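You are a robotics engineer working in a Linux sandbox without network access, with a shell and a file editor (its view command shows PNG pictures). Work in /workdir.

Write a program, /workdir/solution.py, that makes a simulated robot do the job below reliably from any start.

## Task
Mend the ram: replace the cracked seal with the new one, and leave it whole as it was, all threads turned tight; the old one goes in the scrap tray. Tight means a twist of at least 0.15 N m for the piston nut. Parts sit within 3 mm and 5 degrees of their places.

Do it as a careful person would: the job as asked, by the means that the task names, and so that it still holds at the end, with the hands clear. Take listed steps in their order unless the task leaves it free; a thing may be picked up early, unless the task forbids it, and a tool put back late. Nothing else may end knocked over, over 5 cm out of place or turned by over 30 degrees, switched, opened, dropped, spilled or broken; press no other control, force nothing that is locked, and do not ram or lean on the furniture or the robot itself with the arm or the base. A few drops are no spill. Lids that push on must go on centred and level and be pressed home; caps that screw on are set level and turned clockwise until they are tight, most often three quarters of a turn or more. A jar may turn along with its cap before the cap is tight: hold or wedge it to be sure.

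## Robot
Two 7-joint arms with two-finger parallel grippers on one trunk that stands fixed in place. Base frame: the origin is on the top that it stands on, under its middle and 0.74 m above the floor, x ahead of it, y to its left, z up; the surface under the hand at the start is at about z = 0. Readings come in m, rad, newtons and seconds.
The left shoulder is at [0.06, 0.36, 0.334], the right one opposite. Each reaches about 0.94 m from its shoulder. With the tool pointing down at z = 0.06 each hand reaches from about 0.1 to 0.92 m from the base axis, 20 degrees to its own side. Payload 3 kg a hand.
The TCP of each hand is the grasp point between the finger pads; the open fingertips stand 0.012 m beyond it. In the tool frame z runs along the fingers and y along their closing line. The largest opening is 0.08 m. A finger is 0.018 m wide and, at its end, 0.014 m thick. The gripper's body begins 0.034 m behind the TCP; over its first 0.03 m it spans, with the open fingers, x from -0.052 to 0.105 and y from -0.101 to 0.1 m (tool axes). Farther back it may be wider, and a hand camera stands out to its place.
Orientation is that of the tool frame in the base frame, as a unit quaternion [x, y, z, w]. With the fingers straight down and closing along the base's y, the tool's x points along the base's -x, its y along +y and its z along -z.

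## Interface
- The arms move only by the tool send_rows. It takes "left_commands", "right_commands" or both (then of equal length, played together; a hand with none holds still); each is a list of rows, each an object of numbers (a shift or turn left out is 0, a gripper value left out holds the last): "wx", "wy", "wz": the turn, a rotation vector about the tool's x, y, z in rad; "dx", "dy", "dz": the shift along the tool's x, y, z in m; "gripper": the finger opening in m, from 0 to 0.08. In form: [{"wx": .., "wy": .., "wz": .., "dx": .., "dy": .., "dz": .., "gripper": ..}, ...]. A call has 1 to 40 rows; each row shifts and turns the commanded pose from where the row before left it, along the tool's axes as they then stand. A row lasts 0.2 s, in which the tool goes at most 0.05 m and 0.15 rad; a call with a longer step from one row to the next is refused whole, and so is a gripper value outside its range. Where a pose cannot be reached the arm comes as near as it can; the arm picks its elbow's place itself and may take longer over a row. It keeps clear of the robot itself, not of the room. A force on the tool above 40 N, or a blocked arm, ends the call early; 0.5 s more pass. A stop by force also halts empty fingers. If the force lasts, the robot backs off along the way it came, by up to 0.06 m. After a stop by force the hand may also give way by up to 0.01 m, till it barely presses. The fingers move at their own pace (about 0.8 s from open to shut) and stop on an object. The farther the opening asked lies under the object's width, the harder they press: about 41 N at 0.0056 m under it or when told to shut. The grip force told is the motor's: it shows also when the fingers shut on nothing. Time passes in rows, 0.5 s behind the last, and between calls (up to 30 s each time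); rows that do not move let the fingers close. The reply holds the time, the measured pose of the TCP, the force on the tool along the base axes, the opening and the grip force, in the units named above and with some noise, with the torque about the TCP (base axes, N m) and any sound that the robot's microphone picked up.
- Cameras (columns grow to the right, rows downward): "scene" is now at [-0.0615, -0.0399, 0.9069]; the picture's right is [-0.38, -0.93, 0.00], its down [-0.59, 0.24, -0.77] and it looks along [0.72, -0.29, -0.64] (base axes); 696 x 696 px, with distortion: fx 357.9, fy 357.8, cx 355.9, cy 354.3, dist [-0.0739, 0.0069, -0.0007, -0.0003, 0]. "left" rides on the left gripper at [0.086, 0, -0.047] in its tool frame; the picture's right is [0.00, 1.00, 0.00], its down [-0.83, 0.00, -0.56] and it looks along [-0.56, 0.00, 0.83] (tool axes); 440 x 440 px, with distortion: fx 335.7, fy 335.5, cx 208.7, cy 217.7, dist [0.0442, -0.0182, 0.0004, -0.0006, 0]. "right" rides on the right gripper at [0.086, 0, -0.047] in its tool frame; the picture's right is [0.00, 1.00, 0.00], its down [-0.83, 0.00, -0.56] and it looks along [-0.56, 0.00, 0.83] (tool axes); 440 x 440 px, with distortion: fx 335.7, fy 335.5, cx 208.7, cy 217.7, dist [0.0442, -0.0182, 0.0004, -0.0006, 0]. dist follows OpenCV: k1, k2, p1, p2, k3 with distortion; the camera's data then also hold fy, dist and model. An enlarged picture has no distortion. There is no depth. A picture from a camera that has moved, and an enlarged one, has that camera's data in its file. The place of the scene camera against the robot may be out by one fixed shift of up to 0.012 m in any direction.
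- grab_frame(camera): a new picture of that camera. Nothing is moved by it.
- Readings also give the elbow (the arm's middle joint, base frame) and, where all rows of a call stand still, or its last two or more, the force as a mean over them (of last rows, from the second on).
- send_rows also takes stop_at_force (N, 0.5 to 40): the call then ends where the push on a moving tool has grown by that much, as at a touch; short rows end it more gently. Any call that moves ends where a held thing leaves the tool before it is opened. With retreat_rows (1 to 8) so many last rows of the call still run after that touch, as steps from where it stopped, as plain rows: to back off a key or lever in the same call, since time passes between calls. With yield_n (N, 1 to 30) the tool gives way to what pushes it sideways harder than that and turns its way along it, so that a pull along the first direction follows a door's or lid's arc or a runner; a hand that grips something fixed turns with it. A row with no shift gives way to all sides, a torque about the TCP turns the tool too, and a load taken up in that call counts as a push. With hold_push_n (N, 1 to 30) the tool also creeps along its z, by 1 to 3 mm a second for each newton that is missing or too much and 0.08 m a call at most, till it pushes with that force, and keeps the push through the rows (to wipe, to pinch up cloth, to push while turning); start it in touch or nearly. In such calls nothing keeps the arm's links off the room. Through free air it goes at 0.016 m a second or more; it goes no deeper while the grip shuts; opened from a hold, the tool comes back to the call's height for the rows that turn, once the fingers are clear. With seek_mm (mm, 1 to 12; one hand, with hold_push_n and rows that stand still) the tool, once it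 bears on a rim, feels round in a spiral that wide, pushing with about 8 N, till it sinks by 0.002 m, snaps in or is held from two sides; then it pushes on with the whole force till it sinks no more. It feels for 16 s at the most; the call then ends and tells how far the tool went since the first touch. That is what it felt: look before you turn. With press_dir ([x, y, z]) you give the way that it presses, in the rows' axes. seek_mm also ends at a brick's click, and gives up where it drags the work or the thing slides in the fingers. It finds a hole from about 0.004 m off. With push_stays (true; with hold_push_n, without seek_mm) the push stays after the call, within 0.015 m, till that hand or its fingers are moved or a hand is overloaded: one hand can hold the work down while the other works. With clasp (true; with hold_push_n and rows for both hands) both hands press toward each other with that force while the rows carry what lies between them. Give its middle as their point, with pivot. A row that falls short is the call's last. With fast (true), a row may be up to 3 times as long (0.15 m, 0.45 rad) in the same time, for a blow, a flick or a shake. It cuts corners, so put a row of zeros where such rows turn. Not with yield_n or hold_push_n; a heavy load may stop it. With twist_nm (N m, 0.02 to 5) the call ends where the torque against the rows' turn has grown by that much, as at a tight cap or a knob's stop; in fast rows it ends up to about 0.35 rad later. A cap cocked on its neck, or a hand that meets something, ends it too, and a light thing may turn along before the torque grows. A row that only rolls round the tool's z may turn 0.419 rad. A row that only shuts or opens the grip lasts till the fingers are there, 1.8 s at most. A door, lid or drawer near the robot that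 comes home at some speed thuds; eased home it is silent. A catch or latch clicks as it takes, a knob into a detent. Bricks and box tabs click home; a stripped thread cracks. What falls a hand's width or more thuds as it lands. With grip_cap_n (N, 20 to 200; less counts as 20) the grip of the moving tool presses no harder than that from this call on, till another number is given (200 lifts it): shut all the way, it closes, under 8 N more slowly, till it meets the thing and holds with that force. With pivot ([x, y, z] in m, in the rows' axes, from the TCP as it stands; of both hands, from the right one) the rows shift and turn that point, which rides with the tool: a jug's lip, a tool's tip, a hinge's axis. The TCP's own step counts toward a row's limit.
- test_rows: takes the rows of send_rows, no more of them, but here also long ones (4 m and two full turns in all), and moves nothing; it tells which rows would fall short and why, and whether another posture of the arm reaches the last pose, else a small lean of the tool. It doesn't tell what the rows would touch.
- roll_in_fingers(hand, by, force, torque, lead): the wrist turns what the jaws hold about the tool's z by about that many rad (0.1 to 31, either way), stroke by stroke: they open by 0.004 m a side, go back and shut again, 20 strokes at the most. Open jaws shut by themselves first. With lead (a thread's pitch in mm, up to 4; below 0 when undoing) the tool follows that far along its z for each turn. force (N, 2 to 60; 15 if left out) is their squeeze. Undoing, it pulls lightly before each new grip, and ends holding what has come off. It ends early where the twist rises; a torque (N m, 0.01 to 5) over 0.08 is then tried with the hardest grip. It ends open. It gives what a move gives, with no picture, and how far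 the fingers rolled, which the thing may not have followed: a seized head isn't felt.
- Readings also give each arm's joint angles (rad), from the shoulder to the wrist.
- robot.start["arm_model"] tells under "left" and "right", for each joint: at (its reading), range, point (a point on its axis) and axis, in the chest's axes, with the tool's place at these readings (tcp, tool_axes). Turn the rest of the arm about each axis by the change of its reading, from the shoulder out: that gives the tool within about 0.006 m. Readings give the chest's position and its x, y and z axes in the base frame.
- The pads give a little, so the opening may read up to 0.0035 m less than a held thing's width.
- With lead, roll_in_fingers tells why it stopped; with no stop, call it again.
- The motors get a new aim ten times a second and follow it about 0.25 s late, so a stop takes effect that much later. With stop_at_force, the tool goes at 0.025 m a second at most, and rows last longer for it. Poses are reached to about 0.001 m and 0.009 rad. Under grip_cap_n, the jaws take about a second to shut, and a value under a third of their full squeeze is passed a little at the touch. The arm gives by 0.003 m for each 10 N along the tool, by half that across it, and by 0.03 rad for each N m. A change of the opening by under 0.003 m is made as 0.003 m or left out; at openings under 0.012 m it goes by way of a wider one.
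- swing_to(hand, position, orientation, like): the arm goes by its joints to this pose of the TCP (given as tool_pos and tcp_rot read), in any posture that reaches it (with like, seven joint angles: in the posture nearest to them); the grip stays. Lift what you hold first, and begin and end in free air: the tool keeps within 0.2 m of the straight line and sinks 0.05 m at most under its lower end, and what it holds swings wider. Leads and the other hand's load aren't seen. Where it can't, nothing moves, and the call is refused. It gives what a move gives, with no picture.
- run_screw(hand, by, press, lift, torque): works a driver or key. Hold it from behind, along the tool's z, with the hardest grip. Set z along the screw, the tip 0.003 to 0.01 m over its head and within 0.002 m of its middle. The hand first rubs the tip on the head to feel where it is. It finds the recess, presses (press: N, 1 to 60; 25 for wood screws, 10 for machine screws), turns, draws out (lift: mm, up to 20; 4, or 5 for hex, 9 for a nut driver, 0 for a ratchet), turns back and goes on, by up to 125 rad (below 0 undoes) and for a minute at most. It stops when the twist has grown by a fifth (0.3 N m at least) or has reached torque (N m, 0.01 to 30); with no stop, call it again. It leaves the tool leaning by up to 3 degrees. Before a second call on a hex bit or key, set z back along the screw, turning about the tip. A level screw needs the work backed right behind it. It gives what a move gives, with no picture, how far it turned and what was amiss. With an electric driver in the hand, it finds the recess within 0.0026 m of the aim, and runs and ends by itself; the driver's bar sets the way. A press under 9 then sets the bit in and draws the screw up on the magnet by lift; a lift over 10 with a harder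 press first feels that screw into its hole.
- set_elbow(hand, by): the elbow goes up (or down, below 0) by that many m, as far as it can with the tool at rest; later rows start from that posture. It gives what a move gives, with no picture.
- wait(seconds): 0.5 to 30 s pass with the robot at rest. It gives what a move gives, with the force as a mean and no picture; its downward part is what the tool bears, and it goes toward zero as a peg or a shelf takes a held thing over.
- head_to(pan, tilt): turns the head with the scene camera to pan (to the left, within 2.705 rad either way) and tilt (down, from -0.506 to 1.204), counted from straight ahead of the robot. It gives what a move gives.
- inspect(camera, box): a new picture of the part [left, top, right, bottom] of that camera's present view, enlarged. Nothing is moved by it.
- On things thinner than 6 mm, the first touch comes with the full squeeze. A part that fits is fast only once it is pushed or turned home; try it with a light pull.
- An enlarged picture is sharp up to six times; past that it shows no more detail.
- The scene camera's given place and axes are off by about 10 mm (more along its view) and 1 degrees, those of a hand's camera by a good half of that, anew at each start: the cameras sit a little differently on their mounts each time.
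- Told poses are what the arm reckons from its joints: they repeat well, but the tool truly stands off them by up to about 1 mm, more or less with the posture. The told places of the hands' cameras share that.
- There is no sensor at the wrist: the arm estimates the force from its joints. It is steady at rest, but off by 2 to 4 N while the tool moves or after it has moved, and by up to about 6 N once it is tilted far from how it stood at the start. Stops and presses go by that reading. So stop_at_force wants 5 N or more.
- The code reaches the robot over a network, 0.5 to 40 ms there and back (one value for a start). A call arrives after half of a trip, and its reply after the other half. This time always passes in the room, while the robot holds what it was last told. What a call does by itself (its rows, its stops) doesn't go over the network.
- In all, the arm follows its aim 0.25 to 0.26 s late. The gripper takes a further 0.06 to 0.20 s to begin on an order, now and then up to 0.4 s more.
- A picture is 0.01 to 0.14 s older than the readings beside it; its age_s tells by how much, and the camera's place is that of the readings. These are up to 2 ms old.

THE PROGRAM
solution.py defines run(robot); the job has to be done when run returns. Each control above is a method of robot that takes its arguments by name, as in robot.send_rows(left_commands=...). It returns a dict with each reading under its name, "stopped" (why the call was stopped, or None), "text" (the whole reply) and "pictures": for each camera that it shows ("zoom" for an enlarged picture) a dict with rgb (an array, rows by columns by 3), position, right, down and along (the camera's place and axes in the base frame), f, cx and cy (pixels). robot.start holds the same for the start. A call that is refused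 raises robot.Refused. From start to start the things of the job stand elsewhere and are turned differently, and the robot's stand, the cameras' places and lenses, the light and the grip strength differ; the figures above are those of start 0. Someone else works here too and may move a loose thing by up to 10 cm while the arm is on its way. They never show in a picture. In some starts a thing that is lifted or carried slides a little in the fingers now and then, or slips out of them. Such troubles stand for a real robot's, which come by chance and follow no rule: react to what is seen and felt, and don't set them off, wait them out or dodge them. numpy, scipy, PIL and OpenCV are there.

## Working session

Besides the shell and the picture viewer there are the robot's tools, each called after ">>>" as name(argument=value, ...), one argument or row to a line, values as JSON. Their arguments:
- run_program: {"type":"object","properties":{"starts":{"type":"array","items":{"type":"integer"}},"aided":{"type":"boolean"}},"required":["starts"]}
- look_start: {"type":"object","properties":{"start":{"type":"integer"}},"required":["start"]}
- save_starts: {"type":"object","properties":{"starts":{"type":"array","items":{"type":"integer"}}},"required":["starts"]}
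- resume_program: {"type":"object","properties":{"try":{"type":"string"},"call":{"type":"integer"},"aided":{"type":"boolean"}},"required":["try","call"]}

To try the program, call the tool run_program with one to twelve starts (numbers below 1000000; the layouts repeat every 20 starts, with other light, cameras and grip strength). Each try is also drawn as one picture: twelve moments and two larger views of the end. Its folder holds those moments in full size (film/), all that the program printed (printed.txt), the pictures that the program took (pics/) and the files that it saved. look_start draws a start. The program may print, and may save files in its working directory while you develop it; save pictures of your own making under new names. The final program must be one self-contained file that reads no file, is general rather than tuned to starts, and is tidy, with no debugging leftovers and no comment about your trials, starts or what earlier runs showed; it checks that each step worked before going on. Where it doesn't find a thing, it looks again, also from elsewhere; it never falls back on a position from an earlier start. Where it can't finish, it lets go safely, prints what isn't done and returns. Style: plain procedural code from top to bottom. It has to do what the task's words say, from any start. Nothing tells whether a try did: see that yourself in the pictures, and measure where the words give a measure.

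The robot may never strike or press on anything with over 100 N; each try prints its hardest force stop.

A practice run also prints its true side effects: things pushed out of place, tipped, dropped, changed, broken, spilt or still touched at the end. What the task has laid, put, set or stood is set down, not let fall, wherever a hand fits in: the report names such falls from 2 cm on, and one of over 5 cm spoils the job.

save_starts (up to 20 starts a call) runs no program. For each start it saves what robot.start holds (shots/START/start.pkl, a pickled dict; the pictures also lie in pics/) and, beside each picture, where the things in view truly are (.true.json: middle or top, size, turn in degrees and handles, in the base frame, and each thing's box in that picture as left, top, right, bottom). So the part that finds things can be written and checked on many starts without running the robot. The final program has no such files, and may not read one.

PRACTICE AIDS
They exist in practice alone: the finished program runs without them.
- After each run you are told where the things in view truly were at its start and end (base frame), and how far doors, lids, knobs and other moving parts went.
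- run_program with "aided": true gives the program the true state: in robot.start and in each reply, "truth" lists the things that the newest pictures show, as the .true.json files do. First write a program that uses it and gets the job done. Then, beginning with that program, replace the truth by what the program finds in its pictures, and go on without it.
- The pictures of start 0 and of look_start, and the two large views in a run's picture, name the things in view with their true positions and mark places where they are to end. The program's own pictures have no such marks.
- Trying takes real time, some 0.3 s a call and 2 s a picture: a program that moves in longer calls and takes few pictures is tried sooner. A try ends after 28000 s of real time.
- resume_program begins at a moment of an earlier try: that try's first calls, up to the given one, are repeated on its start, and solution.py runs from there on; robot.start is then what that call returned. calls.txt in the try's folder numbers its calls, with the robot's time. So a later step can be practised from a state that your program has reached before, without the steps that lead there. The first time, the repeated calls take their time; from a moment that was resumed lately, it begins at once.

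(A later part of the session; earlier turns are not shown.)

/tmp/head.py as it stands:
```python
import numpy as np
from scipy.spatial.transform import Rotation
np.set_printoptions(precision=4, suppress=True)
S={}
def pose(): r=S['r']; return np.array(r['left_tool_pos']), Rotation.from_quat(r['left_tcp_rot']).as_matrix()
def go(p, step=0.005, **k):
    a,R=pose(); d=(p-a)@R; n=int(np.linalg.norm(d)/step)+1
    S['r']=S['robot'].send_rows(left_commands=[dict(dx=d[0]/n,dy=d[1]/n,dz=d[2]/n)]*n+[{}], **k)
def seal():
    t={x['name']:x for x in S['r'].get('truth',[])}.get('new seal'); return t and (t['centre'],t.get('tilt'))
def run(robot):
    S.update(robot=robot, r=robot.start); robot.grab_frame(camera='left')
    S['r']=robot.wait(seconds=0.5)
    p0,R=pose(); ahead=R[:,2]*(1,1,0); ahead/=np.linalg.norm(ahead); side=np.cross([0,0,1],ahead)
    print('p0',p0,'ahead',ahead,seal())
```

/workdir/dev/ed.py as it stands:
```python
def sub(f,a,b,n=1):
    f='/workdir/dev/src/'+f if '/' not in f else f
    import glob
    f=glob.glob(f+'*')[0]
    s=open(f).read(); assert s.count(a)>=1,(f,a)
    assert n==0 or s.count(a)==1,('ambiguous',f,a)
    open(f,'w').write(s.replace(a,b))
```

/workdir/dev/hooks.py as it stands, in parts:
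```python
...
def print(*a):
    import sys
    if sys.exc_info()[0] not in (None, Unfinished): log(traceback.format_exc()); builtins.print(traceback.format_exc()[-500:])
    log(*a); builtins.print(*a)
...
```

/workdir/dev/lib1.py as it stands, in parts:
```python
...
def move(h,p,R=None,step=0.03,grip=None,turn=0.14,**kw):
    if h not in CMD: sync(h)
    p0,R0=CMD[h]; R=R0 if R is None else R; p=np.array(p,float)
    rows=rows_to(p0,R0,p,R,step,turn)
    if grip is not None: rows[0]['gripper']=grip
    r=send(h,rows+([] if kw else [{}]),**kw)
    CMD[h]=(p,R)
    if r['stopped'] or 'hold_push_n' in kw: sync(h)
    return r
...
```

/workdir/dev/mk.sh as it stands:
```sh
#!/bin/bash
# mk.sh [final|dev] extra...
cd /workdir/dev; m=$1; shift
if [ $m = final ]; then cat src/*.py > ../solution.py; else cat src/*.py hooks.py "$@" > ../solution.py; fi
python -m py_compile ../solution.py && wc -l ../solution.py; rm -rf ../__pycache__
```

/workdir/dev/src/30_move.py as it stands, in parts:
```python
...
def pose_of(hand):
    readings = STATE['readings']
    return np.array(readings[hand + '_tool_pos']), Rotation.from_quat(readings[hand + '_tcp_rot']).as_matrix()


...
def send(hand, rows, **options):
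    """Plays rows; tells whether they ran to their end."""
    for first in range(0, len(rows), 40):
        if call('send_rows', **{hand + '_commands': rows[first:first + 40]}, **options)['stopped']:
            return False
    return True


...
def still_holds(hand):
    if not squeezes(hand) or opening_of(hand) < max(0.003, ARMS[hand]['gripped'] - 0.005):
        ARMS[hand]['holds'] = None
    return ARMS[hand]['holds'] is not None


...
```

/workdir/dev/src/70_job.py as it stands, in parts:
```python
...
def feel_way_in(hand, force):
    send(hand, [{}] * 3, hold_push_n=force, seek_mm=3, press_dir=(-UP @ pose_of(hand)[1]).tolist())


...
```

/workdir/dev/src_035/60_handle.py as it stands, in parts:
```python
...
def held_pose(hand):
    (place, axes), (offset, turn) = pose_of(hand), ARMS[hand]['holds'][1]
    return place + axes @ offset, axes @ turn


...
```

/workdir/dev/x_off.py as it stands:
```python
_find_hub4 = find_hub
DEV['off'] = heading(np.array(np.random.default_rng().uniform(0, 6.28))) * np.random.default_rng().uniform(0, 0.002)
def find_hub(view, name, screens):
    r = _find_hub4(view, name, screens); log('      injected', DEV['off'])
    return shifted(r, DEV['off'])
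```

>>> resume_program(
  try="045_start15321",
  call=412,
  aided=true,
)

```text
start 15321: the program ran to its end; ended at 890 s after 22 calls; force stops 0; side effects: none; picture: runs/046_start15321/film.png
truly, at the start (base frame, m): new seal middle [0.349, -0.018, 0.013], turned 162.0 degrees; guide ring middle [0.29, -0.2, 0.102], turned -90.0 degrees; piston plate middle [0.29, -0.2, 0.112], turned -90.0 degrees; buffer ring middle [0.29, -0.2, 0.121], turned -90.0 degrees; thick washer middle [0.29, -0.2, 0.148], turned -90.0 degrees; piston nut middle [0.29, -0.2, 0.157], turned -90.0 degrees; cracked seal middle [0.29, -0.2, 0.087], turned -90.0 degrees; ram scrap top [0.345, -0.538, 0.004], turned -103.0 degrees; leaflet middle [0.605, -0.112, 0.133], turned -81.0 degrees; scrap tray middle [0.345, -0.538, 0.016], turned -103.0 degrees
truly, at the end (base frame, m): piston body middle [0.29, -0.2, 0.083], turned -89.0 degrees; new seal middle [0.29, -0.2, 0.087], turned 21.0 degrees; backing ring middle [0.324, 0.074, 0.003], turned -18.0 degrees; guide ring middle [0.226, 0.05, 0.004], turned -180.0 degrees; piston plate middle [0.425, -0.401, 0.005], turned -30.0 degrees; buffer ring middle [0.349, -0.35, 0.005], turned -60.0 degrees; cushion sleeve middle [0.3, -0.374, 0.01], turned -90.0 degrees; thick washer middle [0.4, -0.325, 0.003], turned 0.0 degrees; cracked seal middle [0.357, -0.542, 0.009], turned 152.0 degrees; ram scrap top [0.345, -0.538, 0.004], turned -103.0 degrees; seal block middle [0.294, -0.017, 0.008], turned -76.0 degrees; leaflet middle [0.605, -0.112, 0.133], turned -81.0 degrees; scrap tray middle [0.345, -0.538, 0.016], turned -103.0 degrees
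p0 [ 0.2895 -0.1994  0.2052] ahead [-0.2263 -0.9741 -0.    ] ([0.29, -0.2, 0.089], 4)
press 0 0.018 [  0.5   2.4 107.8] [ 1.9  0.5 22.4] ([0.29, -0.2, 0.088], 4) None
  up [ -1.6   0.8 115.4] [2.  0.7 0.1] ([0.29, -0.2, 0.088], 3) None
press 0 0.022 [  0.5   2.4 107.2] [ 2.4 -0.7 27.8] ([0.29, -0.2, 0.087], 2) None
  up [ -1.4   0.5 115.8] [ 1.5  1.1 -1. ] ([0.291, -0.2, 0.088], 2) None
press 0.009 0.018 [  9.4   1.5 106.1] [ 2.3  1.2 20.3] ([0.29, -0.2, 0.088], 3) None
  up [  7.8  -0.4 115. ] [ 2.2  0.1 -1.1] ([0.29, -0.199, 0.088], 2) None
press -0.009 0.018 [ -9.4   0.7 106.7] [ 1.  -1.1 20.7] ([0.29, -0.199, 0.087], 1) None
  up [-10.1  -0.3 115.5] [ 0.9  0.7 -1.4] ([0.29, -0.2, 0.087], 0) None
press 0 0.018 [  0.5   1.9 106.9] [ 1.6  0.7 19.6] ([0.29, -0.2, 0.087], 1) None
  up [ -0.9   0.1 116.1] [ 1.2  1.1 -1.5] ([0.29, -0.2, 0.087], 0) None
```

```bash
cd /workdir && cat /tmp/head.py > solution.py && cat >> solution.py <<'EOF'
    def show(tag):
        d=(pose()[0]-p0)*1000; F=np.array(S['r']['left_contact_force'])
        print(tag,np.round([d@ahead,d@side,d[2]],1),np.round([F@ahead,F@side,F[2]],1),seal(),S['r']['time'],str(S['r']['stopped'])[:60])
    for a,s in [(-2,0),(0,2),(0,-1.6),(1.5,0),(-1.2,0),(0,1),(0,0)]:
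        p=p0+0.001*((a+0.7)*ahead+(s-1.2)*side)-[0,0,0.014]
        go(p); go(p)
        go(pose()[0]*(1,1,0)+[0,0,p0[2]-0.018],0.002,stop_at_force=8); show(f'start {a:.1f} {s:.1f}')
        S['r']=robot.send_rows(left_commands=[{}]*10,hold_push_n=8,press_dir=(np.array([0,0,-1])@pose()[1]).tolist()); show('   push')
        if seal()[0][2]<0.108: break
        go(pose()[0]*(1,1,0)+[0,0,p0[2]-0.012])
EOF
echo
```

```text
(no output)
```

>>> resume_program(
  try="035_start120504",
  call=373,
  aided=true,
)

```text
start 120504: the program ran to its end; ended at 756 s after 21 calls; force stops 0; side effects: ram seal is still touched; picture: runs/047_start120504/film.png
truly, at the start (base frame, m): piston body middle [0.276, -0.219, 0.083], turned -45.0 degrees; guide ring middle [0.276, -0.219, 0.072], turned -45.0 degrees; new seal middle [0.054, -0.139, 0.016], turned -122.0 degrees; backing ring middle [0.276, -0.219, 0.095], turned -45.0 degrees; guide ring middle [0.276, -0.219, 0.102], turned -45.0 degrees; piston plate middle [0.276, -0.219, 0.112], turned -45.0 degrees; buffer ring middle [0.276, -0.219, 0.121], turned -45.0 degrees; cushion sleeve middle [0.276, -0.219, 0.135], turned -45.0 degrees; thick washer middle [0.276, -0.219, 0.148], turned -45.0 degrees; piston nut middle [0.276, -0.219, 0.157], turned -45.0 degrees; cracked seal middle [0.276, -0.219, 0.087], turned -45.0 degrees; ram scrap top [0.392, -0.535, 0.004], turned -48.0 degrees; leaflet middle [0.428, -0.026, 0.133], turned -58.0 degrees; scrap tray middle [0.392, -0.535, 0.016], turned -48.0 degrees
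truly, at the end (base frame, m): piston body middle [0.275, -0.219, 0.083], turned -45.0 degrees; guide ring middle [0.275, -0.219, 0.072], turned -45.0 degrees; backing ring middle [0.276, -0.219, 0.079], turned -45.0 degrees; new seal middle [0.275, -0.218, 0.105], turned -132.0 degrees; backing ring middle [0.351, 0.25, 0.003], turned 45.0 degrees; guide ring middle [0.252, 0.25, 0.004], turned 15.0 degrees; piston plate middle [0.125, 0.2, 0.005], turned -166.0 degrees; buffer ring middle [0.126, 0.025, 0.005], turned 15.0 degrees; thick washer middle [0.451, -0.424, 0.003], turned 60.0 degrees; cracked seal middle [0.388, -0.542, 0.009], turned 20.0 degrees; ram scrap top [0.392, -0.535, 0.004], turned -48.0 degrees; seal block middle [0.095, -0.155, 0.008], turned -21.0 degrees; leaflet middle [0.428, -0.026, 0.133], turned -58.0 degrees; scrap tray middle [0.392, -0.535, 0.016], turned -48.0 degrees
p0 [ 0.2779 -0.2214  0.1422] ahead [-0.8645  0.5026 -0.    ] ([0.276, -0.22, 0.13], 0)
start -2.0 0.0 [ -1.5  -1.6 -18.5] [0.8 1.4 3.1] ([0.278, -0.22, 0.112], 0) 733.6 None
   push [ -2.1  -1.3 -19.7] [ 2.6 -0.   7. ] ([0.279, -0.22, 0.111], 3) 736.2 None
start 0.0 2.0 [  0.7   1.2 -18. ] [2.5 1.5 1. ] ([0.275, -0.221, 0.112], 3) 740.4 None
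   push [  0.    1.4 -18.7] [1.6 0.4 8.2] ([0.275, -0.222, 0.112], 2) 742.9 None
start 0.0 -1.6 [  1.2  -3.  -17.5] [2.  0.9 0.6] ([0.276, -0.217, 0.113], 2) 747.0 None
   push [  0.5  -1.7 -21.8] [1.5 1.1 6.6] ([0.276, -0.219, 0.109], 2) 749.5 None
start 1.5 0.0 [  1.5  -1.6 -15.8] [-5.4  3.2 -1.9] ([0.276, -0.218, 0.115], 2) 753.8 None
   push [  1.7  -1.3 -25. ] [-2.7  0.5  6.5] ([0.275, -0.218, 0.105], 1) 756.3 None
```

```bash
cd /workdir && cat > /tmp/e2.py <<'EOF'
import sys; sys.path.insert(0,'/workdir/dev')
from ed import sub
sub('70_job','''def feel_way_in(hand, force):
    send(hand, [{}] * 3, hold_push_n=force, seek_mm=3, press_dir=(-UP @ pose_of(hand)[1]).tolist())
''','''def push_down(hand, force, feel):
    """Pushes down with a force; to feel, the hand circles till the held part sinks over what it bears on."""
    options = dict(seek_mm=3) if feel else {}
    send(hand, [{}] * (3 if feel else 14), hold_push_n=force, press_dir=(-UP @ pose_of(hand)[1]).tolist(), **options)
''')
sub('70_job','''            feel_way_in(hand, 8)
''','''            push_down(hand, 8, feel)
''')
sub('70_job','''    for force in (12, 20, 28):
        if still_holds(hand):
            feel_way_in(hand, force)
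        if still_holds(hand) and held_pose(hand)[0][2] < on_rim - 0.005:
''','''    for force, feel in ((8, False), (12, True), (24, True)):
        if still_holds(hand):
            push_down(hand, force, feel)
        if still_holds(hand) and held_pose(hand)[0][2] < on_rim - 0.004:
''')
sub('70_job',"return 30 if name == NEW_SEAL else 15","return 38 if name == NEW_SEAL else 15")
EOF
python /tmp/e2.py; grep -h "h.*0.33\|top 0.[3-9]\|top 0.2[6-9]" runs/045_*/carry.txt | cut -c1-170; grep -l "top 0.[3-9]" runs/045_*/carry.txt; awk '{for(i=1;i<=NF;i++) if($i=="edge" && $(i+1)>0.02) print FILENAME, $0}' runs/045_*/carry.txt | cut -c1-200
```

```text
391.7 swing thick_washer left stations 2 top 0.28 edge 0 [ 0.2784 -0.2199  0.2272] [0.1265 0.0275 0.1654]
610.5 glide cracked_seal left height 0.33 bow 0.0 plain 0.33 top 0.33 rows 52 edge 0 [ 0.2705 -0.2134  0.1971] [0.2769 0.2782 0.0705]
658.4 glide cracked_seal right height 0.33 bow 0.0 plain 0.33 top 0.33 rows 42 edge 0 [0.2732 0.2729 0.0668] [ 0.3897 -0.5356  0.1104]
512.1 swing guide_ring left stations 3 top 0.34 edge 0 [ 0.4241 -0.2606  0.2495] [0.2515 0.2526 0.0963]
563.5 glide backing_ring left height 0.33 bow 0.0 plain 0.33 top 0.33 rows 37 edge 0 [ 0.3527 -0.2518  0.2199] [0.35   0.2528 0.0665]
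631.3 glide cracked_seal left height 0.33 bow -0.15 plain 0.4 top 0.33 rows 48 edge 0 [ 0.2711 -0.2144  0.1983] [0.2785 0.327  0.0708]
677.4 glide cracked_seal right height 0.33 bow 0.0 plain 0.33 top 0.33 rows 43 edge 0 [0.2723 0.3249 0.0665] [ 0.3897 -0.535   0.1105]
407.5 glide cushion_sleeve left height 0.26 bow -0.3 plain 0.33 top 0.26 rows 34 edge 0 [ 0.2727 -0.2188  0.1999] [ 0.1521 -0.0012  0.0685]
599.1 glide cracked_seal left height 0.33 bow 0.0 plain 0.33 top 0.33 rows 52 edge 0 [ 0.2705 -0.2165  0.1973] [0.2769 0.2782 0.0709]
646.5 glide cracked_seal right height 0.33 bow 0.0 plain 0.33 top 0.33 rows 42 edge 0 [0.2744 0.2717 0.0666] [ 0.3916 -0.5371  0.1106]
627.8 glide cracked_seal left height 0.2 bow 0.3 plain 0.33 top 0.2 rows 21 edge 0 [ 0.2888 -0.1952  0.1973] [0.5518 0.0781 0.0706]
413.2 glide thick_washer right height 0.2 bow 0.0 plain 0.2 top 0.2 rows 14 edge 0 [ 0.549  -0.0558  0.1971] [ 0.3971 -0.0733  0.0654]
runs/045_start120504/carry.txt
runs/045_start330004/carry.txt
runs/045_start440004/carry.txt
```

```bash
cd /workdir && grep -n -E "park|set_down|first_reached" runs/045_start500006/log.txt | sed 's/  */ /g' | cut -c1-190 | sed -n 1,70p | grep -E "set_down|park" 
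```

```text
32:[ 153.4] park left (right 0.8378) @77
36:[ 168.5] set_down <left c1.6 az30 l0 [ 0.5246 -0.2002 0.0156]> -> True 10s
37:[ 168.5] park -> True p[ 0.5248 -0.1999 0.0652] op0.0599 F[-0.4, 0.1, 1.2] 22s
48:[ 376.1] park right None @107
52:[ 388.5] set_down <right c1.7 az-120 l0 [0.5001 0.0752 0.0149]> -> True 12s
53:[ 388.5] park -> True p[0.4999 0.0746 0.065 ] op0.0285 F[-0.2, 1.0, 0.5] 22s
58:[ 403.3] park right None @127
62:[ 415.2] set_down <right c1.5 az-60 l48 [ 0.3985 -0.0474 0.0155]> -> True 11s
63:[ 415.2] park -> True p[ 0.3985 -0.0481 0.0662] op0.04 F[-0.6, -1.9, -0.5] 17s
68:[ 428.4] park right None @146
72:[ 439.9] set_down <right c1.5 az-30 l48 [0.4226 0.0264 0.0191]> -> True 11s
73:[ 439.9] park -> True p[0.4231 0.026 0.0687] op0.0348 F[-0.5, 0.7, -0.4] 17s
78:[ 453.8] park right None @165
82:[ 465.8] set_down <right c2.0 az-30 l48 [ 0.3477 -0.0236 0.0168]> -> True 11s
83:[ 465.8] park -> True p[ 0.3471 -0.0235 0.0664] op0.0459 F[-1.3, -0.8, -0.4] 19s
88:[ 481.2] park right None @184
92:[ 493.1] set_down <right c2.3 az-30 l48 [ 0.6477 -0.2487 0.017 ]> -> True 14s
93:[ 493.1] park -> True p[ 0.6475 -0.2485 0.0673] op0.0581 F[0.2, -0.4, -0.9] 21s
98:[ 510.4] park right None @204
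102:[ 522.3] set_down <right c2.4 az0 l48 [0.347 0.075 0.0166]> -> True 10s
103:[ 522.3] park -> True p[0.3472 0.0748 0.0673] op0.0585 F[0.5, -1.2, -1.1] 17s
108:[ 540.3] park right None @225
114:[ 552.4] set_down <right c2.5 az-60 l48 [ 0.3487 -0.1227 0.0167]> -> True 11s
115:[ 552.4] park -> True p[ 0.3491 -0.1232 0.0668] op0.0588 F[0.7, -0.1, -0.9] 17s
125:[ 612.1] park right (right 0.0000) @261
130:[ 626.7] set_down <right c2.4 az120 l50 [ 0.7271 -0.0036 0.021 ]> -> True 12s
131:[ 626.7] park -> True p[ 0.7268 -0.0038 0.0711] op0.0599 F[-1.1, 1.7, 0.1] 21s
146:[ 652.3] set_down <right c0.9 az-140 l0 [ 0.7928 -0.2049 0.0193]> 0.0040 -> True 13s
```

```bash
cd /workdir && cat > /tmp/e3.py <<'EOF'
import sys; sys.path.insert(0,'/workdir/dev')
from ed import sub
sub('30_move','''    for long_way, height, bow in itertools.product((False, True), heights, bows):
''','''    shapes = sorted(itertools.product(heights, bows), key=lambda shape: shape[0] + 0.15 * abs(shape[1]))
    for long_way, (height, bow) in itertools.product((False, True), shapes):
''')
EOF
python /tmp/e3.py; sed -i 's/uniform(0, 0.002)/uniform(0, 0.0012)/' dev/x_off.py; grep -v "^_mount2\|^def mount\|raise Unfinished('enough')\|_mount2(name)" dev/x_seal.py > dev/x_watch.py; tail -5 dev/x_watch.py | cut -c1-100; dev/mk.sh dev x_watch.py x_carry.py x_off.py
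```

```text
_find_hub = find_hub
def find_hub(view, name, screens):
    r = _find_hub(view, name, screens)
    log('      hub', r[0], 'rod', find_rod(view, screens)[0], 'ram', ARMS[view['camera']]['ram'][0],
    return r
2375 ../solution.py
```

>>> run_program(
  starts=[500006,120504,440004,15321,467887,500013,500025,500028,500030,500031,500034,500037],
  aided=true,
)

```text
start 500006: the program ran to its end; ended at 1141 s after 554 calls; force stops 0; side effects: none; picture: runs/048_start500006/film.png
truly, at the start (base frame, m): piston body middle [0.55, -0.06, 0.083], turned 0.0 degrees; guide ring middle [0.55, -0.06, 0.072], turned 0.0 degrees; backing ring middle [0.55, -0.06, 0.079], turned 0.0 degrees; new seal middle [0.609, -0.008, 0.015], turned -148.0 degrees; backing ring middle [0.55, -0.06, 0.095], turned 0.0 degrees; guide ring middle [0.55, -0.06, 0.102], turned 0.0 degrees; piston plate middle [0.55, -0.06, 0.112], turned 0.0 degrees; buffer ring middle [0.55, -0.06, 0.121], turned 0.0 degrees; cushion sleeve middle [0.55, -0.06, 0.135], turned 0.0 degrees; thick washer middle [0.55, -0.06, 0.148], turned 0.0 degrees; piston nut middle [0.55, -0.06, 0.157], turned 0.0 degrees; cracked seal middle [0.55, -0.06, 0.087], turned 0.0 degrees; ram scrap top [0.794, -0.205, 0.004], turned -20.0 degrees; leaflet middle [0.562, 0.226, 0.133], turned -18.0 degrees; seal block middle [0.389, -0.22, 0.008], turned -30.0 degrees
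truly, at the end (base frame, m): piston body middle [0.55, -0.06, 0.083], turned -2.0 degrees; guide ring middle [0.551, -0.06, 0.072], turned -2.0 degrees; backing ring middle [0.551, -0.06, 0.079], turned -2.0 degrees; new seal middle [0.551, -0.06, 0.087], turned -156.0 degrees; backing ring middle [0.55, -0.06, 0.095], turned -46.0 degrees; guide ring middle [0.55, -0.061, 0.102], turned 14.0 degrees; piston plate middle [0.55, -0.06, 0.111], turned 45.0 degrees; buffer ring middle [0.55, -0.06, 0.121], turned -15.0 degrees; cushion sleeve middle [0.55, -0.06, 0.135], turned 29.0 degrees; thick washer middle [0.55, -0.06, 0.148], turned -17.0 degrees; piston nut middle [0.55, -0.06, 0.157], turned -83.0 degrees; cracked seal middle [0.792, -0.206, 0.009], turned -79.0 degrees; ram scrap top [0.794, -0.205, 0.004], turned -20.0 degrees
The ram is whole again, with the new seal; the cracked one lies in the scrap tray.

start 120504: the program ran to its end; ended at 1209 s after 616 calls; force stops 0; side effects: none; picture: runs/048_start120504/film.png
truly, at the start (base frame, m): piston body middle [0.276, -0.219, 0.083], turned -45.0 degrees; guide ring middle [0.276, -0.219, 0.072], turned -45.0 degrees; new seal middle [0.054, -0.139, 0.016], turned -122.0 degrees; backing ring middle [0.276, -0.219, 0.095], turned -45.0 degrees; guide ring middle [0.276, -0.219, 0.102], turned -45.0 degrees; piston plate middle [0.276, -0.219, 0.112], turned -45.0 degrees; buffer ring middle [0.276, -0.219, 0.121], turned -45.0 degrees; cushion sleeve middle [0.276, -0.219, 0.135], turned -45.0 degrees; thick washer middle [0.276, -0.219, 0.148], turned -45.0 degrees; piston nut middle [0.276, -0.219, 0.157], turned -45.0 degrees; cracked seal middle [0.276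, -0.219, 0.087], turned -45.0 degrees; ram scrap top [0.392, -0.535, 0.004], turned -48.0 degrees; leaflet middle [0.428, -0.026, 0.133], turned -58.0 degrees; scrap tray middle [0.392, -0.535, 0.016], turned -48.0 degrees
truly, at the end (base frame, m): piston body middle [0.276, -0.219, 0.083], turned -45.0 degrees; guide ring middle [0.276, -0.219, 0.072], turned -45.0 degrees; backing ring middle [0.276, -0.219, 0.079], turned -45.0 degrees; new seal middle [0.276, -0.22, 0.087], turned -143.0 degrees; backing ring middle [0.276, -0.219, 0.095], turned -124.0 degrees; guide ring middle [0.276, -0.219, 0.102], turned 168.0 degrees; piston plate middle [0.276, -0.219, 0.111], turned -98.0 degrees; buffer ring middle [0.276, -0.219, 0.121], turned 59.0 degrees; cushion sleeve middle [0.276, -0.219, 0.135], turned -60.0 degrees; thick washer middle [0.276, -0.219, 0.148], turned 13.0 degrees; piston nut middle [0.276, -0.219, 0.157], turned -67.0 degrees; cracked seal middle [0.392, -0.539, 0.009], turned -162.0 degrees; ram scrap top [0.392, -0.535, 0.004], turned -48.0 degrees
The ram is whole again, with the new seal; the cracked one lies in the scrap tray.

start 440004: the program ran to its end; ended at 1187 s after 620 calls; force stops 0; side effects: none; picture: runs/048_start440004/film.png
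truly, at the start (base frame, m): new seal middle [0.054, -0.139, 0.016], turned -122.0 degrees; guide ring middle [0.276, -0.219, 0.102], turned -45.0 degrees; piston plate middle [0.276, -0.219, 0.112], turned -45.0 degrees; buffer ring middle [0.276, -0.219, 0.121], turned -45.0 degrees; thick washer middle [0.276, -0.219, 0.148], turned -45.0 degrees; piston nut middle [0.276, -0.219, 0.157], turned -45.0 degrees; cracked seal middle [0.276, -0.219, 0.087], turned -45.0 degrees; ram scrap top [0.392, -0.535, 0.004], turned -48.0 degrees; leaflet middle [0.428, -0.026, 0.133], turned -58.0 degrees; scrap tray middle [0.392, -0.535, 0.016], turned -48.0 degrees
truly, at the end (base frame, m): piston body middle [0.276, -0.219, 0.083], turned -46.0 degrees; guide ring middle [0.275, -0.219, 0.072], turned -46.0 degrees; backing ring middle [0.275, -0.219, 0.079], turned -46.0 degrees; new seal middle [0.276, -0.219, 0.087], turned -139.0 degrees; backing ring middle [0.276, -0.219, 0.095], turned -57.0 degrees; guide ring middle [0.276, -0.218, 0.102], turned -101.0 degrees; piston plate middle [0.275, -0.219, 0.111], turned -46.0 degrees; buffer ring middle [0.276, -0.219, 0.121], turned 74.0 degrees; cushion sleeve middle [0.276, -0.219, 0.135], turned -68.0 degrees; thick washer middle [0.276, -0.219, 0.148], turned -17.0 degrees; piston nut middle [0.276, -0.219, 0.157], turned -61.0 degrees; cracked seal middle [0.398, -0.529, 0.009], turned -11.0 degrees; ram scrap top [0.392, -0.535, 0.004], turned -48.0 degrees
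The ram is whole again, with the new seal; the cracked one lies in the scrap tray.

start 15321: the program ran to its end; ended at 1271 s after 683 calls; force stops 0; side effects: none; picture: runs/048_start15321/film.png
truly, at the start (base frame, m): new seal middle [0.349, -0.018, 0.013], turned 162.0 degrees; guide ring middle [0.29, -0.2, 0.102], turned -90.0 degrees; piston plate middle [0.29, -0.2, 0.112], turned -90.0 degrees; buffer ring middle [0.29, -0.2, 0.121], turned -90.0 degrees; thick washer middle [0.29, -0.2, 0.148], turned -90.0 degrees; piston nut middle [0.29, -0.2, 0.157], turned -90.0 degrees; cracked seal middle [0.29, -0.2, 0.087], turned -90.0 degrees; ram scrap top [0.345, -0.538, 0.004], turned -103.0 degrees; leaflet middle [0.605, -0.112, 0.133], turned -81.0 degrees; scrap tray middle [0.345, -0.538, 0.016], turned -103.0 degrees
truly, at the end (base frame, m): piston body middle [0.29, -0.2, 0.083], turned -91.0 degrees; guide ring middle [0.29, -0.199, 0.072], turned -90.0 degrees; backing ring middle [0.29, -0.2, 0.079], turned -91.0 degrees; new seal middle [0.29, -0.2, 0.087], turned 134.0 degrees; backing ring middle [0.29, -0.2, 0.095], turned -120.0 degrees; guide ring middle [0.289, -0.2, 0.102], turned -86.0 degrees; piston plate middle [0.29, -0.2, 0.111], turned -145.0 degrees; buffer ring middle [0.29, -0.2, 0.121], turned -120.0 degrees; cushion sleeve middle [0.29, -0.2, 0.135], turned -27.0 degrees; thick washer middle [0.29, -0.2, 0.148], turned 133.0 degrees; piston nut middle [0.29, -0.2, 0.157], turned -173.0 degrees; cracked seal middle [0.358, -0.543, 0.009], turned -178.0 degrees; ram scrap top [0.345, -0.538, 0.004], turned -103.0 degrees
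The ram is whole again, with the new seal; the cracked one lies in the scrap tray.

start 467887: the program ran to its end; ended at 1120 s after 582 calls; force stops 0; side effects: none; picture: runs/048_start467887/film.png
truly, at the start (base frame, m): new seal middle [0.172, -0.012, 0.016], turned -97.0 degrees; guide ring middle [0.19, -0.15, 0.102], turned -90.0 degrees; piston plate middle [0.19, -0.15, 0.112], turned -90.0 degrees; buffer ring middle [0.19, -0.15, 0.121], turned -90.0 degrees; thick washer middle [0.19, -0.15, 0.148], turned -90.0 degrees; piston nut middle [0.19, -0.15, 0.157], turned -90.0 degrees; cracked seal middle [0.19, -0.15, 0.087], turned -90.0 degrees; ram scrap top [0.276, -0.37, 0.004], turned -123.0 degrees; leaflet middle [0.546, -0.188, 0.133], turned -99.0 degrees; ram tube middle [0.56, -0.59, 0.049], turned 0.0 degrees; scrap tray middle [0.276, -0.37, 0.016], turned -123.0 degrees
truly, at the end (base frame, m): piston body middle [0.19, -0.15, 0.083], turned -91.0 degrees; guide ring middle [0.19, -0.149, 0.072], turned -91.0 degrees; backing ring middle [0.19, -0.149, 0.079], turned -91.0 degrees; new seal middle [0.19, -0.15, 0.087], turned -137.0 degrees; backing ring middle [0.19, -0.149, 0.095], turned -102.0 degrees; guide ring middle [0.19, -0.149, 0.102], turned -74.0 degrees; piston plate middle [0.19, -0.15, 0.111], turned -90.0 degrees; buffer ring middle [0.19, -0.15, 0.121], turned -90.0 degrees; cushion sleeve middle [0.19, -0.15, 0.135], turned -31.0 degrees; thick washer middle [0.19, -0.15, 0.148], turned -31.0 degrees; piston nut middle [0.19, -0.15, 0.157], turned -170.0 degrees; cracked seal middle [0.277, -0.374, 0.009], turned 9.0 degrees; ram scrap top [0.276, -0.37, 0.004], turned -123.0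 degrees
The ram is whole again, with the new seal; the cracked one lies in the scrap tray.

start 500013: the program ran to its end; ended at 1837 s after 970 calls; force stops 0; side effects: none; picture: runs/048_start500013/film.png
truly, at the start (base frame, m): piston body middle [0.55, -0.06, 0.083], turned 0.0 degrees; guide ring middle [0.55, -0.06, 0.072], turned 0.0 degrees; backing ring middle [0.55, -0.06, 0.079], turned 0.0 degrees; new seal middle [0.467, -0.046, 0.014], turned -32.0 degrees; backing ring middle [0.55, -0.06, 0.095], turned 0.0 degrees; guide ring middle [0.55, -0.06, 0.102], turned 0.0 degrees; piston plate middle [0.55, -0.06, 0.112], turned 0.0 degrees; buffer ring middle [0.55, -0.06, 0.121], turned 0.0 degrees; cushion sleeve middle [0.55, -0.06, 0.135], turned 0.0 degrees; thick washer middle [0.55, -0.06, 0.148], turned 0.0 degrees; piston nut middle [0.55, -0.06, 0.157], turned 0.0 degrees; cracked seal middle [0.55, -0.06, 0.087], turned 0.0 degrees; ram scrap top [0.765, -0.039, 0.004], turned 39.0 degrees; leaflet middle [0.393, 0.273, 0.133], turned 0.0 degrees
truly, at the end (base frame, m): piston body middle [0.55, -0.06, 0.083], turned 0.0 degrees; guide ring middle [0.55, -0.059, 0.072], turned -1.0 degrees; backing ring middle [0.55, -0.059, 0.079], turned 0.0 degrees; new seal middle [0.551, -0.06, 0.087], turned -61.0 degrees; backing ring middle [0.55, -0.06, 0.095], turned 17.0 degrees; guide ring middle [0.55, -0.06, 0.102], turned 14.0 degrees; piston plate middle [0.55, -0.06, 0.111], turned -16.0 degrees; buffer ring middle [0.55, -0.06, 0.121], turned 29.0 degrees; cushion sleeve middle [0.55, -0.061, 0.135], turned -2.0 degrees; thick washer middle [0.55, -0.061, 0.148], turned -123.0 degrees; piston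 nut middle [0.55, -0.06, 0.157], turned -21.0 degrees; cracked seal middle [0.766, -0.039, 0.009], turned 8.0 degrees; ram scrap top [0.765, -0.039, 0.004], turned 39.0 degrees
The ram is whole again, with the new seal; the cracked one lies in the scrap tray.

start 500025: the program ran to its end; ended at 1162 s after 598 calls; force stops 0; side effects: none; picture: runs/048_start500025/film.png
truly, at the start (base frame, m): piston body middle [0.29, -0.2, 0.083], turned -90.0 degrees; guide ring middle [0.29, -0.2, 0.072], turned -90.0 degrees; new seal middle [0.354, -0.066, 0.005], turned -140.0 degrees; backing ring middle [0.29, -0.2, 0.095], turned -90.0 degrees; guide ring middle [0.29, -0.2, 0.102], turned -90.0 degrees; piston plate middle [0.29, -0.2, 0.112], turned -90.0 degrees; buffer ring middle [0.29, -0.2, 0.121], turned -90.0 degrees; cushion sleeve middle [0.29, -0.2, 0.135], turned -90.0 degrees; thick washer middle [0.29, -0.2, 0.148], turned -90.0 degrees; piston nut middle [0.29, -0.2, 0.157], turned -90.0 degrees; cracked seal middle [0.29, -0.2, 0.087], turned -90.0 degrees; ram scrap top [0.407, -0.483, 0.004], turned -66.0 degrees; leaflet middle [0.59, -0.112, 0.133], turned -85.0 degrees; scrap tray middle [0.407, -0.483, 0.016], turned -66.0 degrees; ram tube middle [0.659, -0.64, 0.049], turned 0.0 degrees; seal block middle [0.237, 0.052, 0.008], turned -105.0 degrees
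truly, at the end (base frame, m): piston body middle [0.29, -0.201, 0.083], turned -91.0 degrees; guide ring middle [0.29, -0.2, 0.072], turned -91.0 degrees; backing ring middle [0.29, -0.2, 0.079], turned -91.0 degrees; new seal middle [0.29, -0.201, 0.087], turned -172.0 degrees; backing ring middle [0.29, -0.2, 0.095], turned 119.0 degrees; guide ring middle [0.29, -0.201, 0.102], turned 70.0 degrees; piston plate middle [0.289, -0.2, 0.111], turned 179.0 degrees; buffer ring middle [0.29, -0.2, 0.121], turned -46.0 degrees; cushion sleeve middle [0.29, -0.2, 0.135], turned 150.0 degrees; thick washer middle [0.289, -0.2, 0.148], turned -92.0 degrees; piston nut middle [0.29, -0.2, 0.157], turned -109.0 degrees; cracked seal middle [0.405, -0.483, 0.009], turned 76.0 degrees; ram scrap top [0.407, -0.483, 0.004], turned -66.0 degrees
The ram is whole again, with the new seal; the cracked one lies in the scrap tray.

start 500028: the program ran to its end; ended at 1371 s after 709 calls; force stops 1, the hardest at 40 N; side effects: none; picture: runs/048_start500028/film.png
truly, at the start (base frame, m): new seal middle [0.298, -0.079, 0.005], turned 129.0 degrees; guide ring middle [0.276, -0.219, 0.102], turned -45.0 degrees; piston plate middle [0.276, -0.219, 0.112], turned -45.0 degrees; buffer ring middle [0.276, -0.219, 0.121], turned -45.0 degrees; thick washer middle [0.276, -0.219, 0.148], turned -45.0 degrees; piston nut middle [0.276, -0.219, 0.157], turned -45.0 degrees; cracked seal middle [0.276, -0.219, 0.087], turned -45.0 degrees; ram scrap top [0.56, -0.454, 0.004], turned -54.0 degrees; leaflet middle [0.48, 0.045, 0.133], turned -38.0 degrees; scrap tray middle [0.56, -0.454, 0.016], turned -54.0 degrees
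truly, at the end (base frame, m): piston body middle [0.276, -0.219, 0.083], turned -47.0 degrees; guide ring middle [0.276, -0.219, 0.072], turned -47.0 degrees; backing ring middle [0.276, -0.219, 0.079], turned -47.0 degrees; new seal middle [0.276, -0.219, 0.087], turned 39.0 degrees; backing ring middle [0.276, -0.218, 0.095], turned -49.0 degrees; guide ring middle [0.276, -0.219, 0.102], turned -49.0 degrees; piston plate middle [0.276, -0.219, 0.111], turned -45.0 degrees; buffer ring middle [0.275, -0.219, 0.121], turned 52.0 degrees; cushion sleeve middle [0.276, -0.219, 0.135], turned -46.0 degrees; thick washer middle [0.276, -0.219, 0.148], turned -47.0 degrees; piston nut middle [0.276, -0.219, 0.157], turned -66.0 degrees; cracked seal middle [0.557, -0.452, 0.009], turned -53.0 degrees; ram scrap top [0.56, -0.454, 0.004], turned -54.0 degrees
The ram is whole again, with the new seal; the cracked one lies in the scrap tray.

start 500030: the program ran to its end; ended at 1188 s after 611 calls; force stops 1, the hardest at 40 N; side effects: none; picture: runs/048_start500030/film.png
truly, at the start (base frame, m): new seal middle [0.246, 0.005, 0.014], turned 107.0 degrees; guide ring middle [0.29, -0.2, 0.102], turned -90.0 degrees; piston plate middle [0.29, -0.2, 0.112], turned -90.0 degrees; buffer ring middle [0.29, -0.2, 0.121], turned -90.0 degrees; thick washer middle [0.29, -0.2, 0.148], turned -90.0 degrees; piston nut middle [0.29, -0.2, 0.157], turned -90.0 degrees; cracked seal middle [0.29, -0.2, 0.087], turned -90.0 degrees; ram scrap top [0.393, -0.555, 0.004], turned -119.0 degrees; leaflet middle [0.508, -0.026, 0.133], turned -94.0 degrees; scrap tray middle [0.393, -0.555, 0.016], turned -119.0 degrees; seal block middle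 [0.283, -0.031, 0.008], turned -103.0 degrees
truly, at the end (base frame, m): piston body middle [0.29, -0.2, 0.083], turned -92.0 degrees; guide ring middle [0.29, -0.2, 0.072], turned -93.0 degrees; backing ring middle [0.29, -0.2, 0.079], turned -93.0 degrees; new seal middle [0.29, -0.2, 0.087], turned -171.0 degrees; backing ring middle [0.29, -0.199, 0.095], turned 18.0 degrees; guide ring middle [0.29, -0.199, 0.102], turned -105.0 degrees; piston plate middle [0.29, -0.2, 0.111], turned 13.0 degrees; buffer ring middle [0.29, -0.2, 0.121], turned -91.0 degrees; cushion sleeve middle [0.29, -0.2, 0.135], turned 14.0 degrees; thick washer middle [0.29, -0.2, 0.148], turned -92.0 degrees; piston nut middle [0.29, -0.2, 0.157], turned -115.0 degrees; cracked seal middle [0.403, -0.562, 0.009], turned 44.0 degrees; ram scrap top [0.393, -0.555, 0.004], turned -119.0 degrees
The ram is whole again, with the new seal; the cracked one lies in the scrap tray.

start 500031: the program ran to its end; ended at 1248 s after 626 calls; force stops 0; side effects: none; picture: runs/048_start500031/film.png
truly, at the start (base frame, m): new seal middle [0.131, -0.006, 0.015], turned 128.0 degrees; guide ring middle [0.276, -0.148, 0.102], turned -45.0 degrees; piston plate middle [0.276, -0.148, 0.112], turned -45.0 degrees; buffer ring middle [0.276, -0.148, 0.121], turned -45.0 degrees; thick washer middle [0.276, -0.148, 0.148], turned -45.0 degrees; piston nut middle [0.276, -0.148, 0.157], turned -45.0 degrees; cracked seal middle [0.276, -0.148, 0.087], turned -45.0 degrees; ram scrap top [0.434, -0.341, 0.004], turned -15.0 degrees; leaflet middle [0.433, 0.038, 0.133], turned -26.0 degrees; scrap tray middle [0.434, -0.341, 0.016], turned -15.0 degrees
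truly, at the end (base frame, m): piston body middle [0.276, -0.148, 0.083], turned -45.0 degrees; guide ring middle [0.276, -0.148, 0.072], turned -45.0 degrees; backing ring middle [0.276, -0.148, 0.079], turned -45.0 degrees; new seal middle [0.276, -0.148, 0.087], turned 176.0 degrees; backing ring middle [0.277, -0.148, 0.095], turned -79.0 degrees; guide ring middle [0.277, -0.148, 0.102], turned -19.0 degrees; piston plate middle [0.276, -0.148, 0.111], turned 30.0 degrees; buffer ring middle [0.276, -0.148, 0.121], turned -153.0 degrees; cushion sleeve middle [0.276, -0.149, 0.135], turned -62.0 degrees; thick washer middle [0.276, -0.149, 0.148], turned -92.0 degrees; piston nut middle [0.276, -0.148, 0.157], turned -7.0 degrees; cracked seal middle [0.435, -0.343, 0.009], turned -168.0 degrees; ram scrap top [0.434, -0.341, 0.004], turned -15.0 degrees
The ram is whole again, with the new seal; the cracked one lies in the scrap tray.

start 500034: the program ran to its end; ended at 1212 s after 629 calls; force stops 0; side effects: none; picture: runs/048_start500034/film.png
truly, at the start (base frame, m): guide ring middle [0.276, -0.148, 0.072], turned -45.0 degrees; new seal middle [0.077, -0.1, 0.014], turned -2.0 degrees; backing ring middle [0.276, -0.148, 0.095], turned -45.0 degrees; guide ring middle [0.276, -0.148, 0.102], turned -45.0 degrees; piston plate middle [0.276, -0.148, 0.112], turned -45.0 degrees; buffer ring middle [0.276, -0.148, 0.121], turned -45.0 degrees; cushion sleeve middle [0.276, -0.148, 0.135], turned -45.0 degrees; thick washer middle [0.276, -0.148, 0.148], turned -45.0 degrees; piston nut middle [0.276, -0.148, 0.157], turned -45.0 degrees; cracked seal middle [0.276, -0.148, 0.087], turned -45.0 degrees; ram scrap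 top [0.499, -0.397, 0.004], turned -52.0 degrees; leaflet middle [0.385, 0.148, 0.133], turned -37.0 degrees; scrap tray middle [0.499, -0.397, 0.016], turned -52.0 degrees
truly, at the end (base frame, m): piston body middle [0.275, -0.148, 0.083], turned -44.0 degrees; guide ring middle [0.275, -0.148, 0.072], turned -44.0 degrees; backing ring middle [0.275, -0.148, 0.079], turned -44.0 degrees; new seal middle [0.276, -0.148, 0.087], turned 32.0 degrees; backing ring middle [0.275, -0.148, 0.095], turned -146.0 degrees; guide ring middle [0.275, -0.148, 0.102], turned 120.0 degrees; piston plate middle [0.275, -0.148, 0.111], turned 120.0 degrees; buffer ring middle [0.276, -0.148, 0.121], turned -75.0 degrees; cushion sleeve middle [0.275, -0.148, 0.135], turned -16.0 degrees; thick washer middle [0.276, -0.148, 0.148], turned -62.0 degrees; piston nut middle [0.276, -0.148, 0.157], turned -62.0 degrees; cracked seal middle [0.506, -0.39, 0.009], turned 141.0 degrees; ram scrap top [0.499, -0.397, 0.004], turned -52.0 degrees
The ram is whole again, with the new seal; the cracked one lies in the scrap tray.

start 500037: the program ran to its end; ended at 1272 s after 660 calls; force stops 0; side effects: none; picture: runs/048_start500037/film.png
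truly, at the start (base frame, m): piston body middle [0.276, -0.219, 0.083], turned -45.0 degrees; guide ring middle [0.276, -0.219, 0.072], turned -45.0 degrees; new seal middle [0.154, -0.076, 0.013], turned -59.0 degrees; backing ring middle [0.276, -0.219, 0.095], turned -45.0 degrees; guide ring middle [0.276, -0.219, 0.102], turned -45.0 degrees; piston plate middle [0.276, -0.219, 0.112], turned -45.0 degrees; buffer ring middle [0.276, -0.219, 0.121], turned -45.0 degrees; cushion sleeve middle [0.276, -0.219, 0.135], turned -45.0 degrees; thick washer middle [0.276, -0.219, 0.148], turned -45.0 degrees; piston nut middle [0.276, -0.219, 0.157], turned -45.0 degrees; cracked seal middle [0.276, -0.219, 0.087], turned -45.0 degrees; ram scrap top [0.355, -0.476, 0.004], turned -12.0 degrees; leaflet middle [0.425, -0.005, 0.133], turned -29.0 degrees; scrap tray middle [0.355, -0.476, 0.016], turned -12.0 degrees
truly, at the end (base frame, m): piston body middle [0.276, -0.22, 0.083], turned -46.0 degrees; guide ring middle [0.276, -0.22, 0.072], turned -46.0 degrees; backing ring middle [0.276, -0.22, 0.079], turned -46.0 degrees; new seal middle [0.276, -0.22, 0.087], turned -88.0 degrees; backing ring middle [0.276, -0.22, 0.095], turned -20.0 degrees; guide ring middle [0.275, -0.22, 0.102], turned -74.0 degrees; piston plate middle [0.276, -0.219, 0.111], turned -60.0 degrees; buffer ring middle [0.275, -0.219, 0.121], turned -76.0 degrees; cushion sleeve middle [0.276, -0.219, 0.135], turned 13.0 degrees; thick washer middle [0.276, -0.219, 0.148], turned -47.0 degrees; piston nut middle [0.276, -0.219, 0.157], turned -5.0 degrees; cracked seal middle [0.358, -0.473, 0.009], turned 86.0 degrees; ram scrap top [0.355, -0.476, 0.004], turned -12.0 degrees
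The ram is whole again, with the new seal; the cracked one lies in the scrap tray.
```

```bash
cd /workdir && for r in runs/048_*; do echo "== $r $(grep -E 'injected' $r/log.txt | head -1 | sed 's/.*injected//')";  grep -E "W #.*(hold_push_n|stop_at_force': 40)" $r/log.txt | sed -E "s/^\[ *([0-9.]+)\] +W #[0-9]+ [0-9]+ /\1 /; s/ p \[.*held \(array\(\[[^,]*,[^,]*, *([0-9.]+) *\]\).*F (\[[^]]*\]).*seal TRUE (\[[^]]*\]) y[-0-9.]* (t[0-9]+).*\| (.{0,40}).*/ z \1 F \2 \3 \4 \5/; s/ p \[.*held None F (\[[^]]*\]).*seal TRUE (\[[^]]*\]) y[-0-9.]* (t[0-9]+).*\| (.{0,40}).*/ tips F \1 \2 \3 \4/; s/'hold_push_n'//; s/'stop_at_force'/stop/; s/stopped in row//" | cut -c1-140; done
```

```text
== runs/048_start120504  [-0.0002 -0.0002  0.    ]
703.5 {: 8} z 0.1109 F [-1.9, 1.1, 9.7] [0.276, -0.22, 0.11] t1 None
708.5 {: 12, 'seek_mm': 3} z 0.0893 F [-2.4, -0.8, 3.5] [0.276, -0.22, 0.088] t4  3 (left hand): it sank an
710.6 {stop: 40} z 0.0869 F [-5.0, 7.8, 28.2] [0.276, -0.22, 0.087] t0 None
717.6 {stop: 40} tips F [-1.6, -0.2, 25.2] [0.276, -0.22, 0.087] t2 None
== runs/048_start15321  [-0.0007  0.0008  0.    ]
781.7 {: 8} z 0.1114 F [-0.7, -0.3, 6.0] [0.289, -0.2, 0.11] t0 None
792.1 {: 12, 'seek_mm': 3} z 0.107 F [-2.0, -0.2, 0.7] [0.291, -0.2, 0.106] t1  3 (left hand): it sank an
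796.1 {stop: 40} z 0.0862 F [-4.4, 4.6, 30.6] [0.291, -0.2, 0.087] t0 None
803.9 {stop: 40} tips F [-3.8, 1.6, 31.1] [0.291, -0.2, 0.087] t0 None
== runs/048_start440004  [0.0001 0.0007 0.    ]
711.4 {: 8} z 0.1114 F [0.7, 0.3, 9.0] [0.276, -0.219, 0.11] t0 None
720.6 {: 12, 'seek_mm': 3} z 0.1061 F [1.5, 0.8, -0.1] [0.275, -0.219, 0.105] t1  3 (left hand): it sank an
724.5 {stop: 40} z 0.0854 F [0.9, 4.4, 23.8] [0.276, -0.22, 0.087] t0 None
734.5 {stop: 40} tips F [1.6, 0.4, 25.0] [0.276, -0.219, 0.087] t0 None
== runs/048_start467887  [0.0005 0.001  0.    ]
654.8 {: 8} z 0.1074 F [0.0, -0.3, 7.7] [0.19, -0.15, 0.107] t0 None
658.7 {stop: 40} z 0.0842 F [-1.8, 3.2, 32.2] [0.19, -0.15, 0.087] t0 None
666.9 {stop: 40} tips F [-2.4, -1.7, 29.4] [0.19, -0.15, 0.087] t0 None
== runs/048_start500006  [-0.0004 -0.0005  0.    ]
672.6 {: 8} z 0.1098 F [-1.5, -0.1, 7.7] [0.55, -0.06, 0.11] t0 None
689.3 {: 12, 'seek_mm': 3} z 0.103 F [-7.6, 1.4, 8.1] [0.551, -0.06, 0.103] t1 None
692.9 {stop: 40} z 0.0843 F [-11.5, -2.5, 32.1] [0.551, -0.06, 0.087] t0 None
703.0 {stop: 40} tips F [-1.1, 3.7, 24.7] [0.551, -0.06, 0.087] t0 None
== runs/048_start500013  [ 0.0002 -0.      0.    ]
1370.4 {: 8} z 0.1089 F [1.0, -3.1, 8.7] [0.55, -0.059, 0.108] t0 None
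1381.0 {: 12, 'seek_mm': 3} z 0.1064 F [1.6, -1.3, 1.1] [0.55, -0.059, 0.105] t1  3 (right hand): it sank a
1384.9 {stop: 40} z 0.0864 F [-4.2, -7.2, 29.7] [0.551, -0.06, 0.087] t0 None
1391.7 {stop: 40} tips F [3.4, -1.5, 28.2] [0.551, -0.06, 0.087] t0 None
== runs/048_start500025  [-0.0002 -0.0012  0.    ]
651.2 {: 8} z 0.1103 F [-0.3, 0.5, 8.6] [0.289, -0.202, 0.11] t3 None
658.9 {: 12, 'seek_mm': 3} z 0.0875 F [0.1, -0.6, 0.7] [0.29, -0.2, 0.087] t0  3 (left hand): it sank an
660.8 {stop: 40} z 0.0837 F [-1.6, 2.7, 22.7] [0.29, -0.201, 0.087] t0 None
668.0 {stop: 40} tips F [1.4, -0.9, 28.4] [0.29, -0.201, 0.087] t0 None
== runs/048_start500028  [-0.0001  0.0007  0.    ]
803.1 {: 8} z 0.111 F [-0.5, -1.4, 9.2] [0.276, -0.218, 0.11] t1 None
811.8 {: 12, 'seek_mm': 3} z 0.108 F [0.4, 0.7, -0.7] [0.276, -0.219, 0.107] t0  3 (right hand): it sank a
820.0 {: 24, 'seek_mm': 3} z 0.0882 F [0.9, 1.2, 0.1] [0.276, -0.219, 0.087] t1  3 (right hand): it sank a
822.1 {stop: 40} z 0.0831 F [-1.9, -0.5, 29.3] [0.276, -0.219, 0.087] t0 None
830.4 {stop: 40} tips F [1.4, -0.6, 4.2] [0.276, -0.219, 0.087] t0  12 (right hand): the forc
== runs/048_start500030  [ 0.0008 -0.0008  0.    ]
690.2 {: 8} z 0.1118 F [0.2, 0.9, 7.3] [0.291, -0.201, 0.111] t0 None
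697.0 {: 12, 'seek_mm': 3} z 0.0899 F [0.2, -1.3, -1.5] [0.29, -0.2, 0.089] t5  3 (left hand): it sank an
699.3 {stop: 40} z 0.0874 F [-5.7, 9.4, 33.5] [0.291, -0.2, 0.087] t2 None
706.5 {stop: 40} tips F [-1.1, -0.3, 26.9] [0.29, -0.2, 0.088] t4 None
== runs/048_start500031  [0.0003 0.0002 0.    ]
711.1 {: 8} z 0.1109 F [-0.1, 3.1, 9.1] [0.277, -0.149, 0.11] t0 None
717.8 {: 12, 'seek_mm': 3} z 0.1055 F [1.1, 1.8, 2.8] [0.276, -0.148, 0.105] t0  3 (left hand): it sank an
721.6 {stop: 40} z 0.0872 F [-6.0, 8.9, 33.9] [0.277, -0.149, 0.087] t0 None
733.3 {stop: 40} tips F [-0.2, 2.0, 26.8] [0.276, -0.148, 0.087] t1 None
== runs/048_start500034  [-0.001  0.     0.   ]
725.5 {: 8} z 0.1106 F [0.6, 0.6, 9.0] [0.276, -0.148, 0.11] t0 None
736.4 {: 12, 'seek_mm': 3} z 0.1052 F [1.3, -1.7, 3.5] [0.276, -0.148, 0.105] t0  3 (left hand): it sank an
740.1 {stop: 40} z 0.085 F [-2.8, 3.4, 30.8] [0.276, -0.149, 0.088] t3 None
746.7 {stop: 40} tips F [0.1, 5.9, 33.4] [0.276, -0.148, 0.087] t0 None
== runs/048_start500037  [-0.0002 -0.001   0.    ]
744.9 {: 8} z 0.1105 F [0.0, 2.6, 7.2] [0.276, -0.22, 0.11] t0 None
748.9 {: 12, 'seek_mm': 3} z 0.1052 F [0.9, -0.2, 0.2] [0.276, -0.22, 0.105] t2  3 (left hand): it sank an
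752.6 {stop: 40} z 0.0861 F [-0.7, 6.6, 25.5] [0.277, -0.22, 0.087] t0 None
759.8 {stop: 40} tips F [0.9, 2.4, 27.8] [0.276, -0.219, 0.087] t1 None
```

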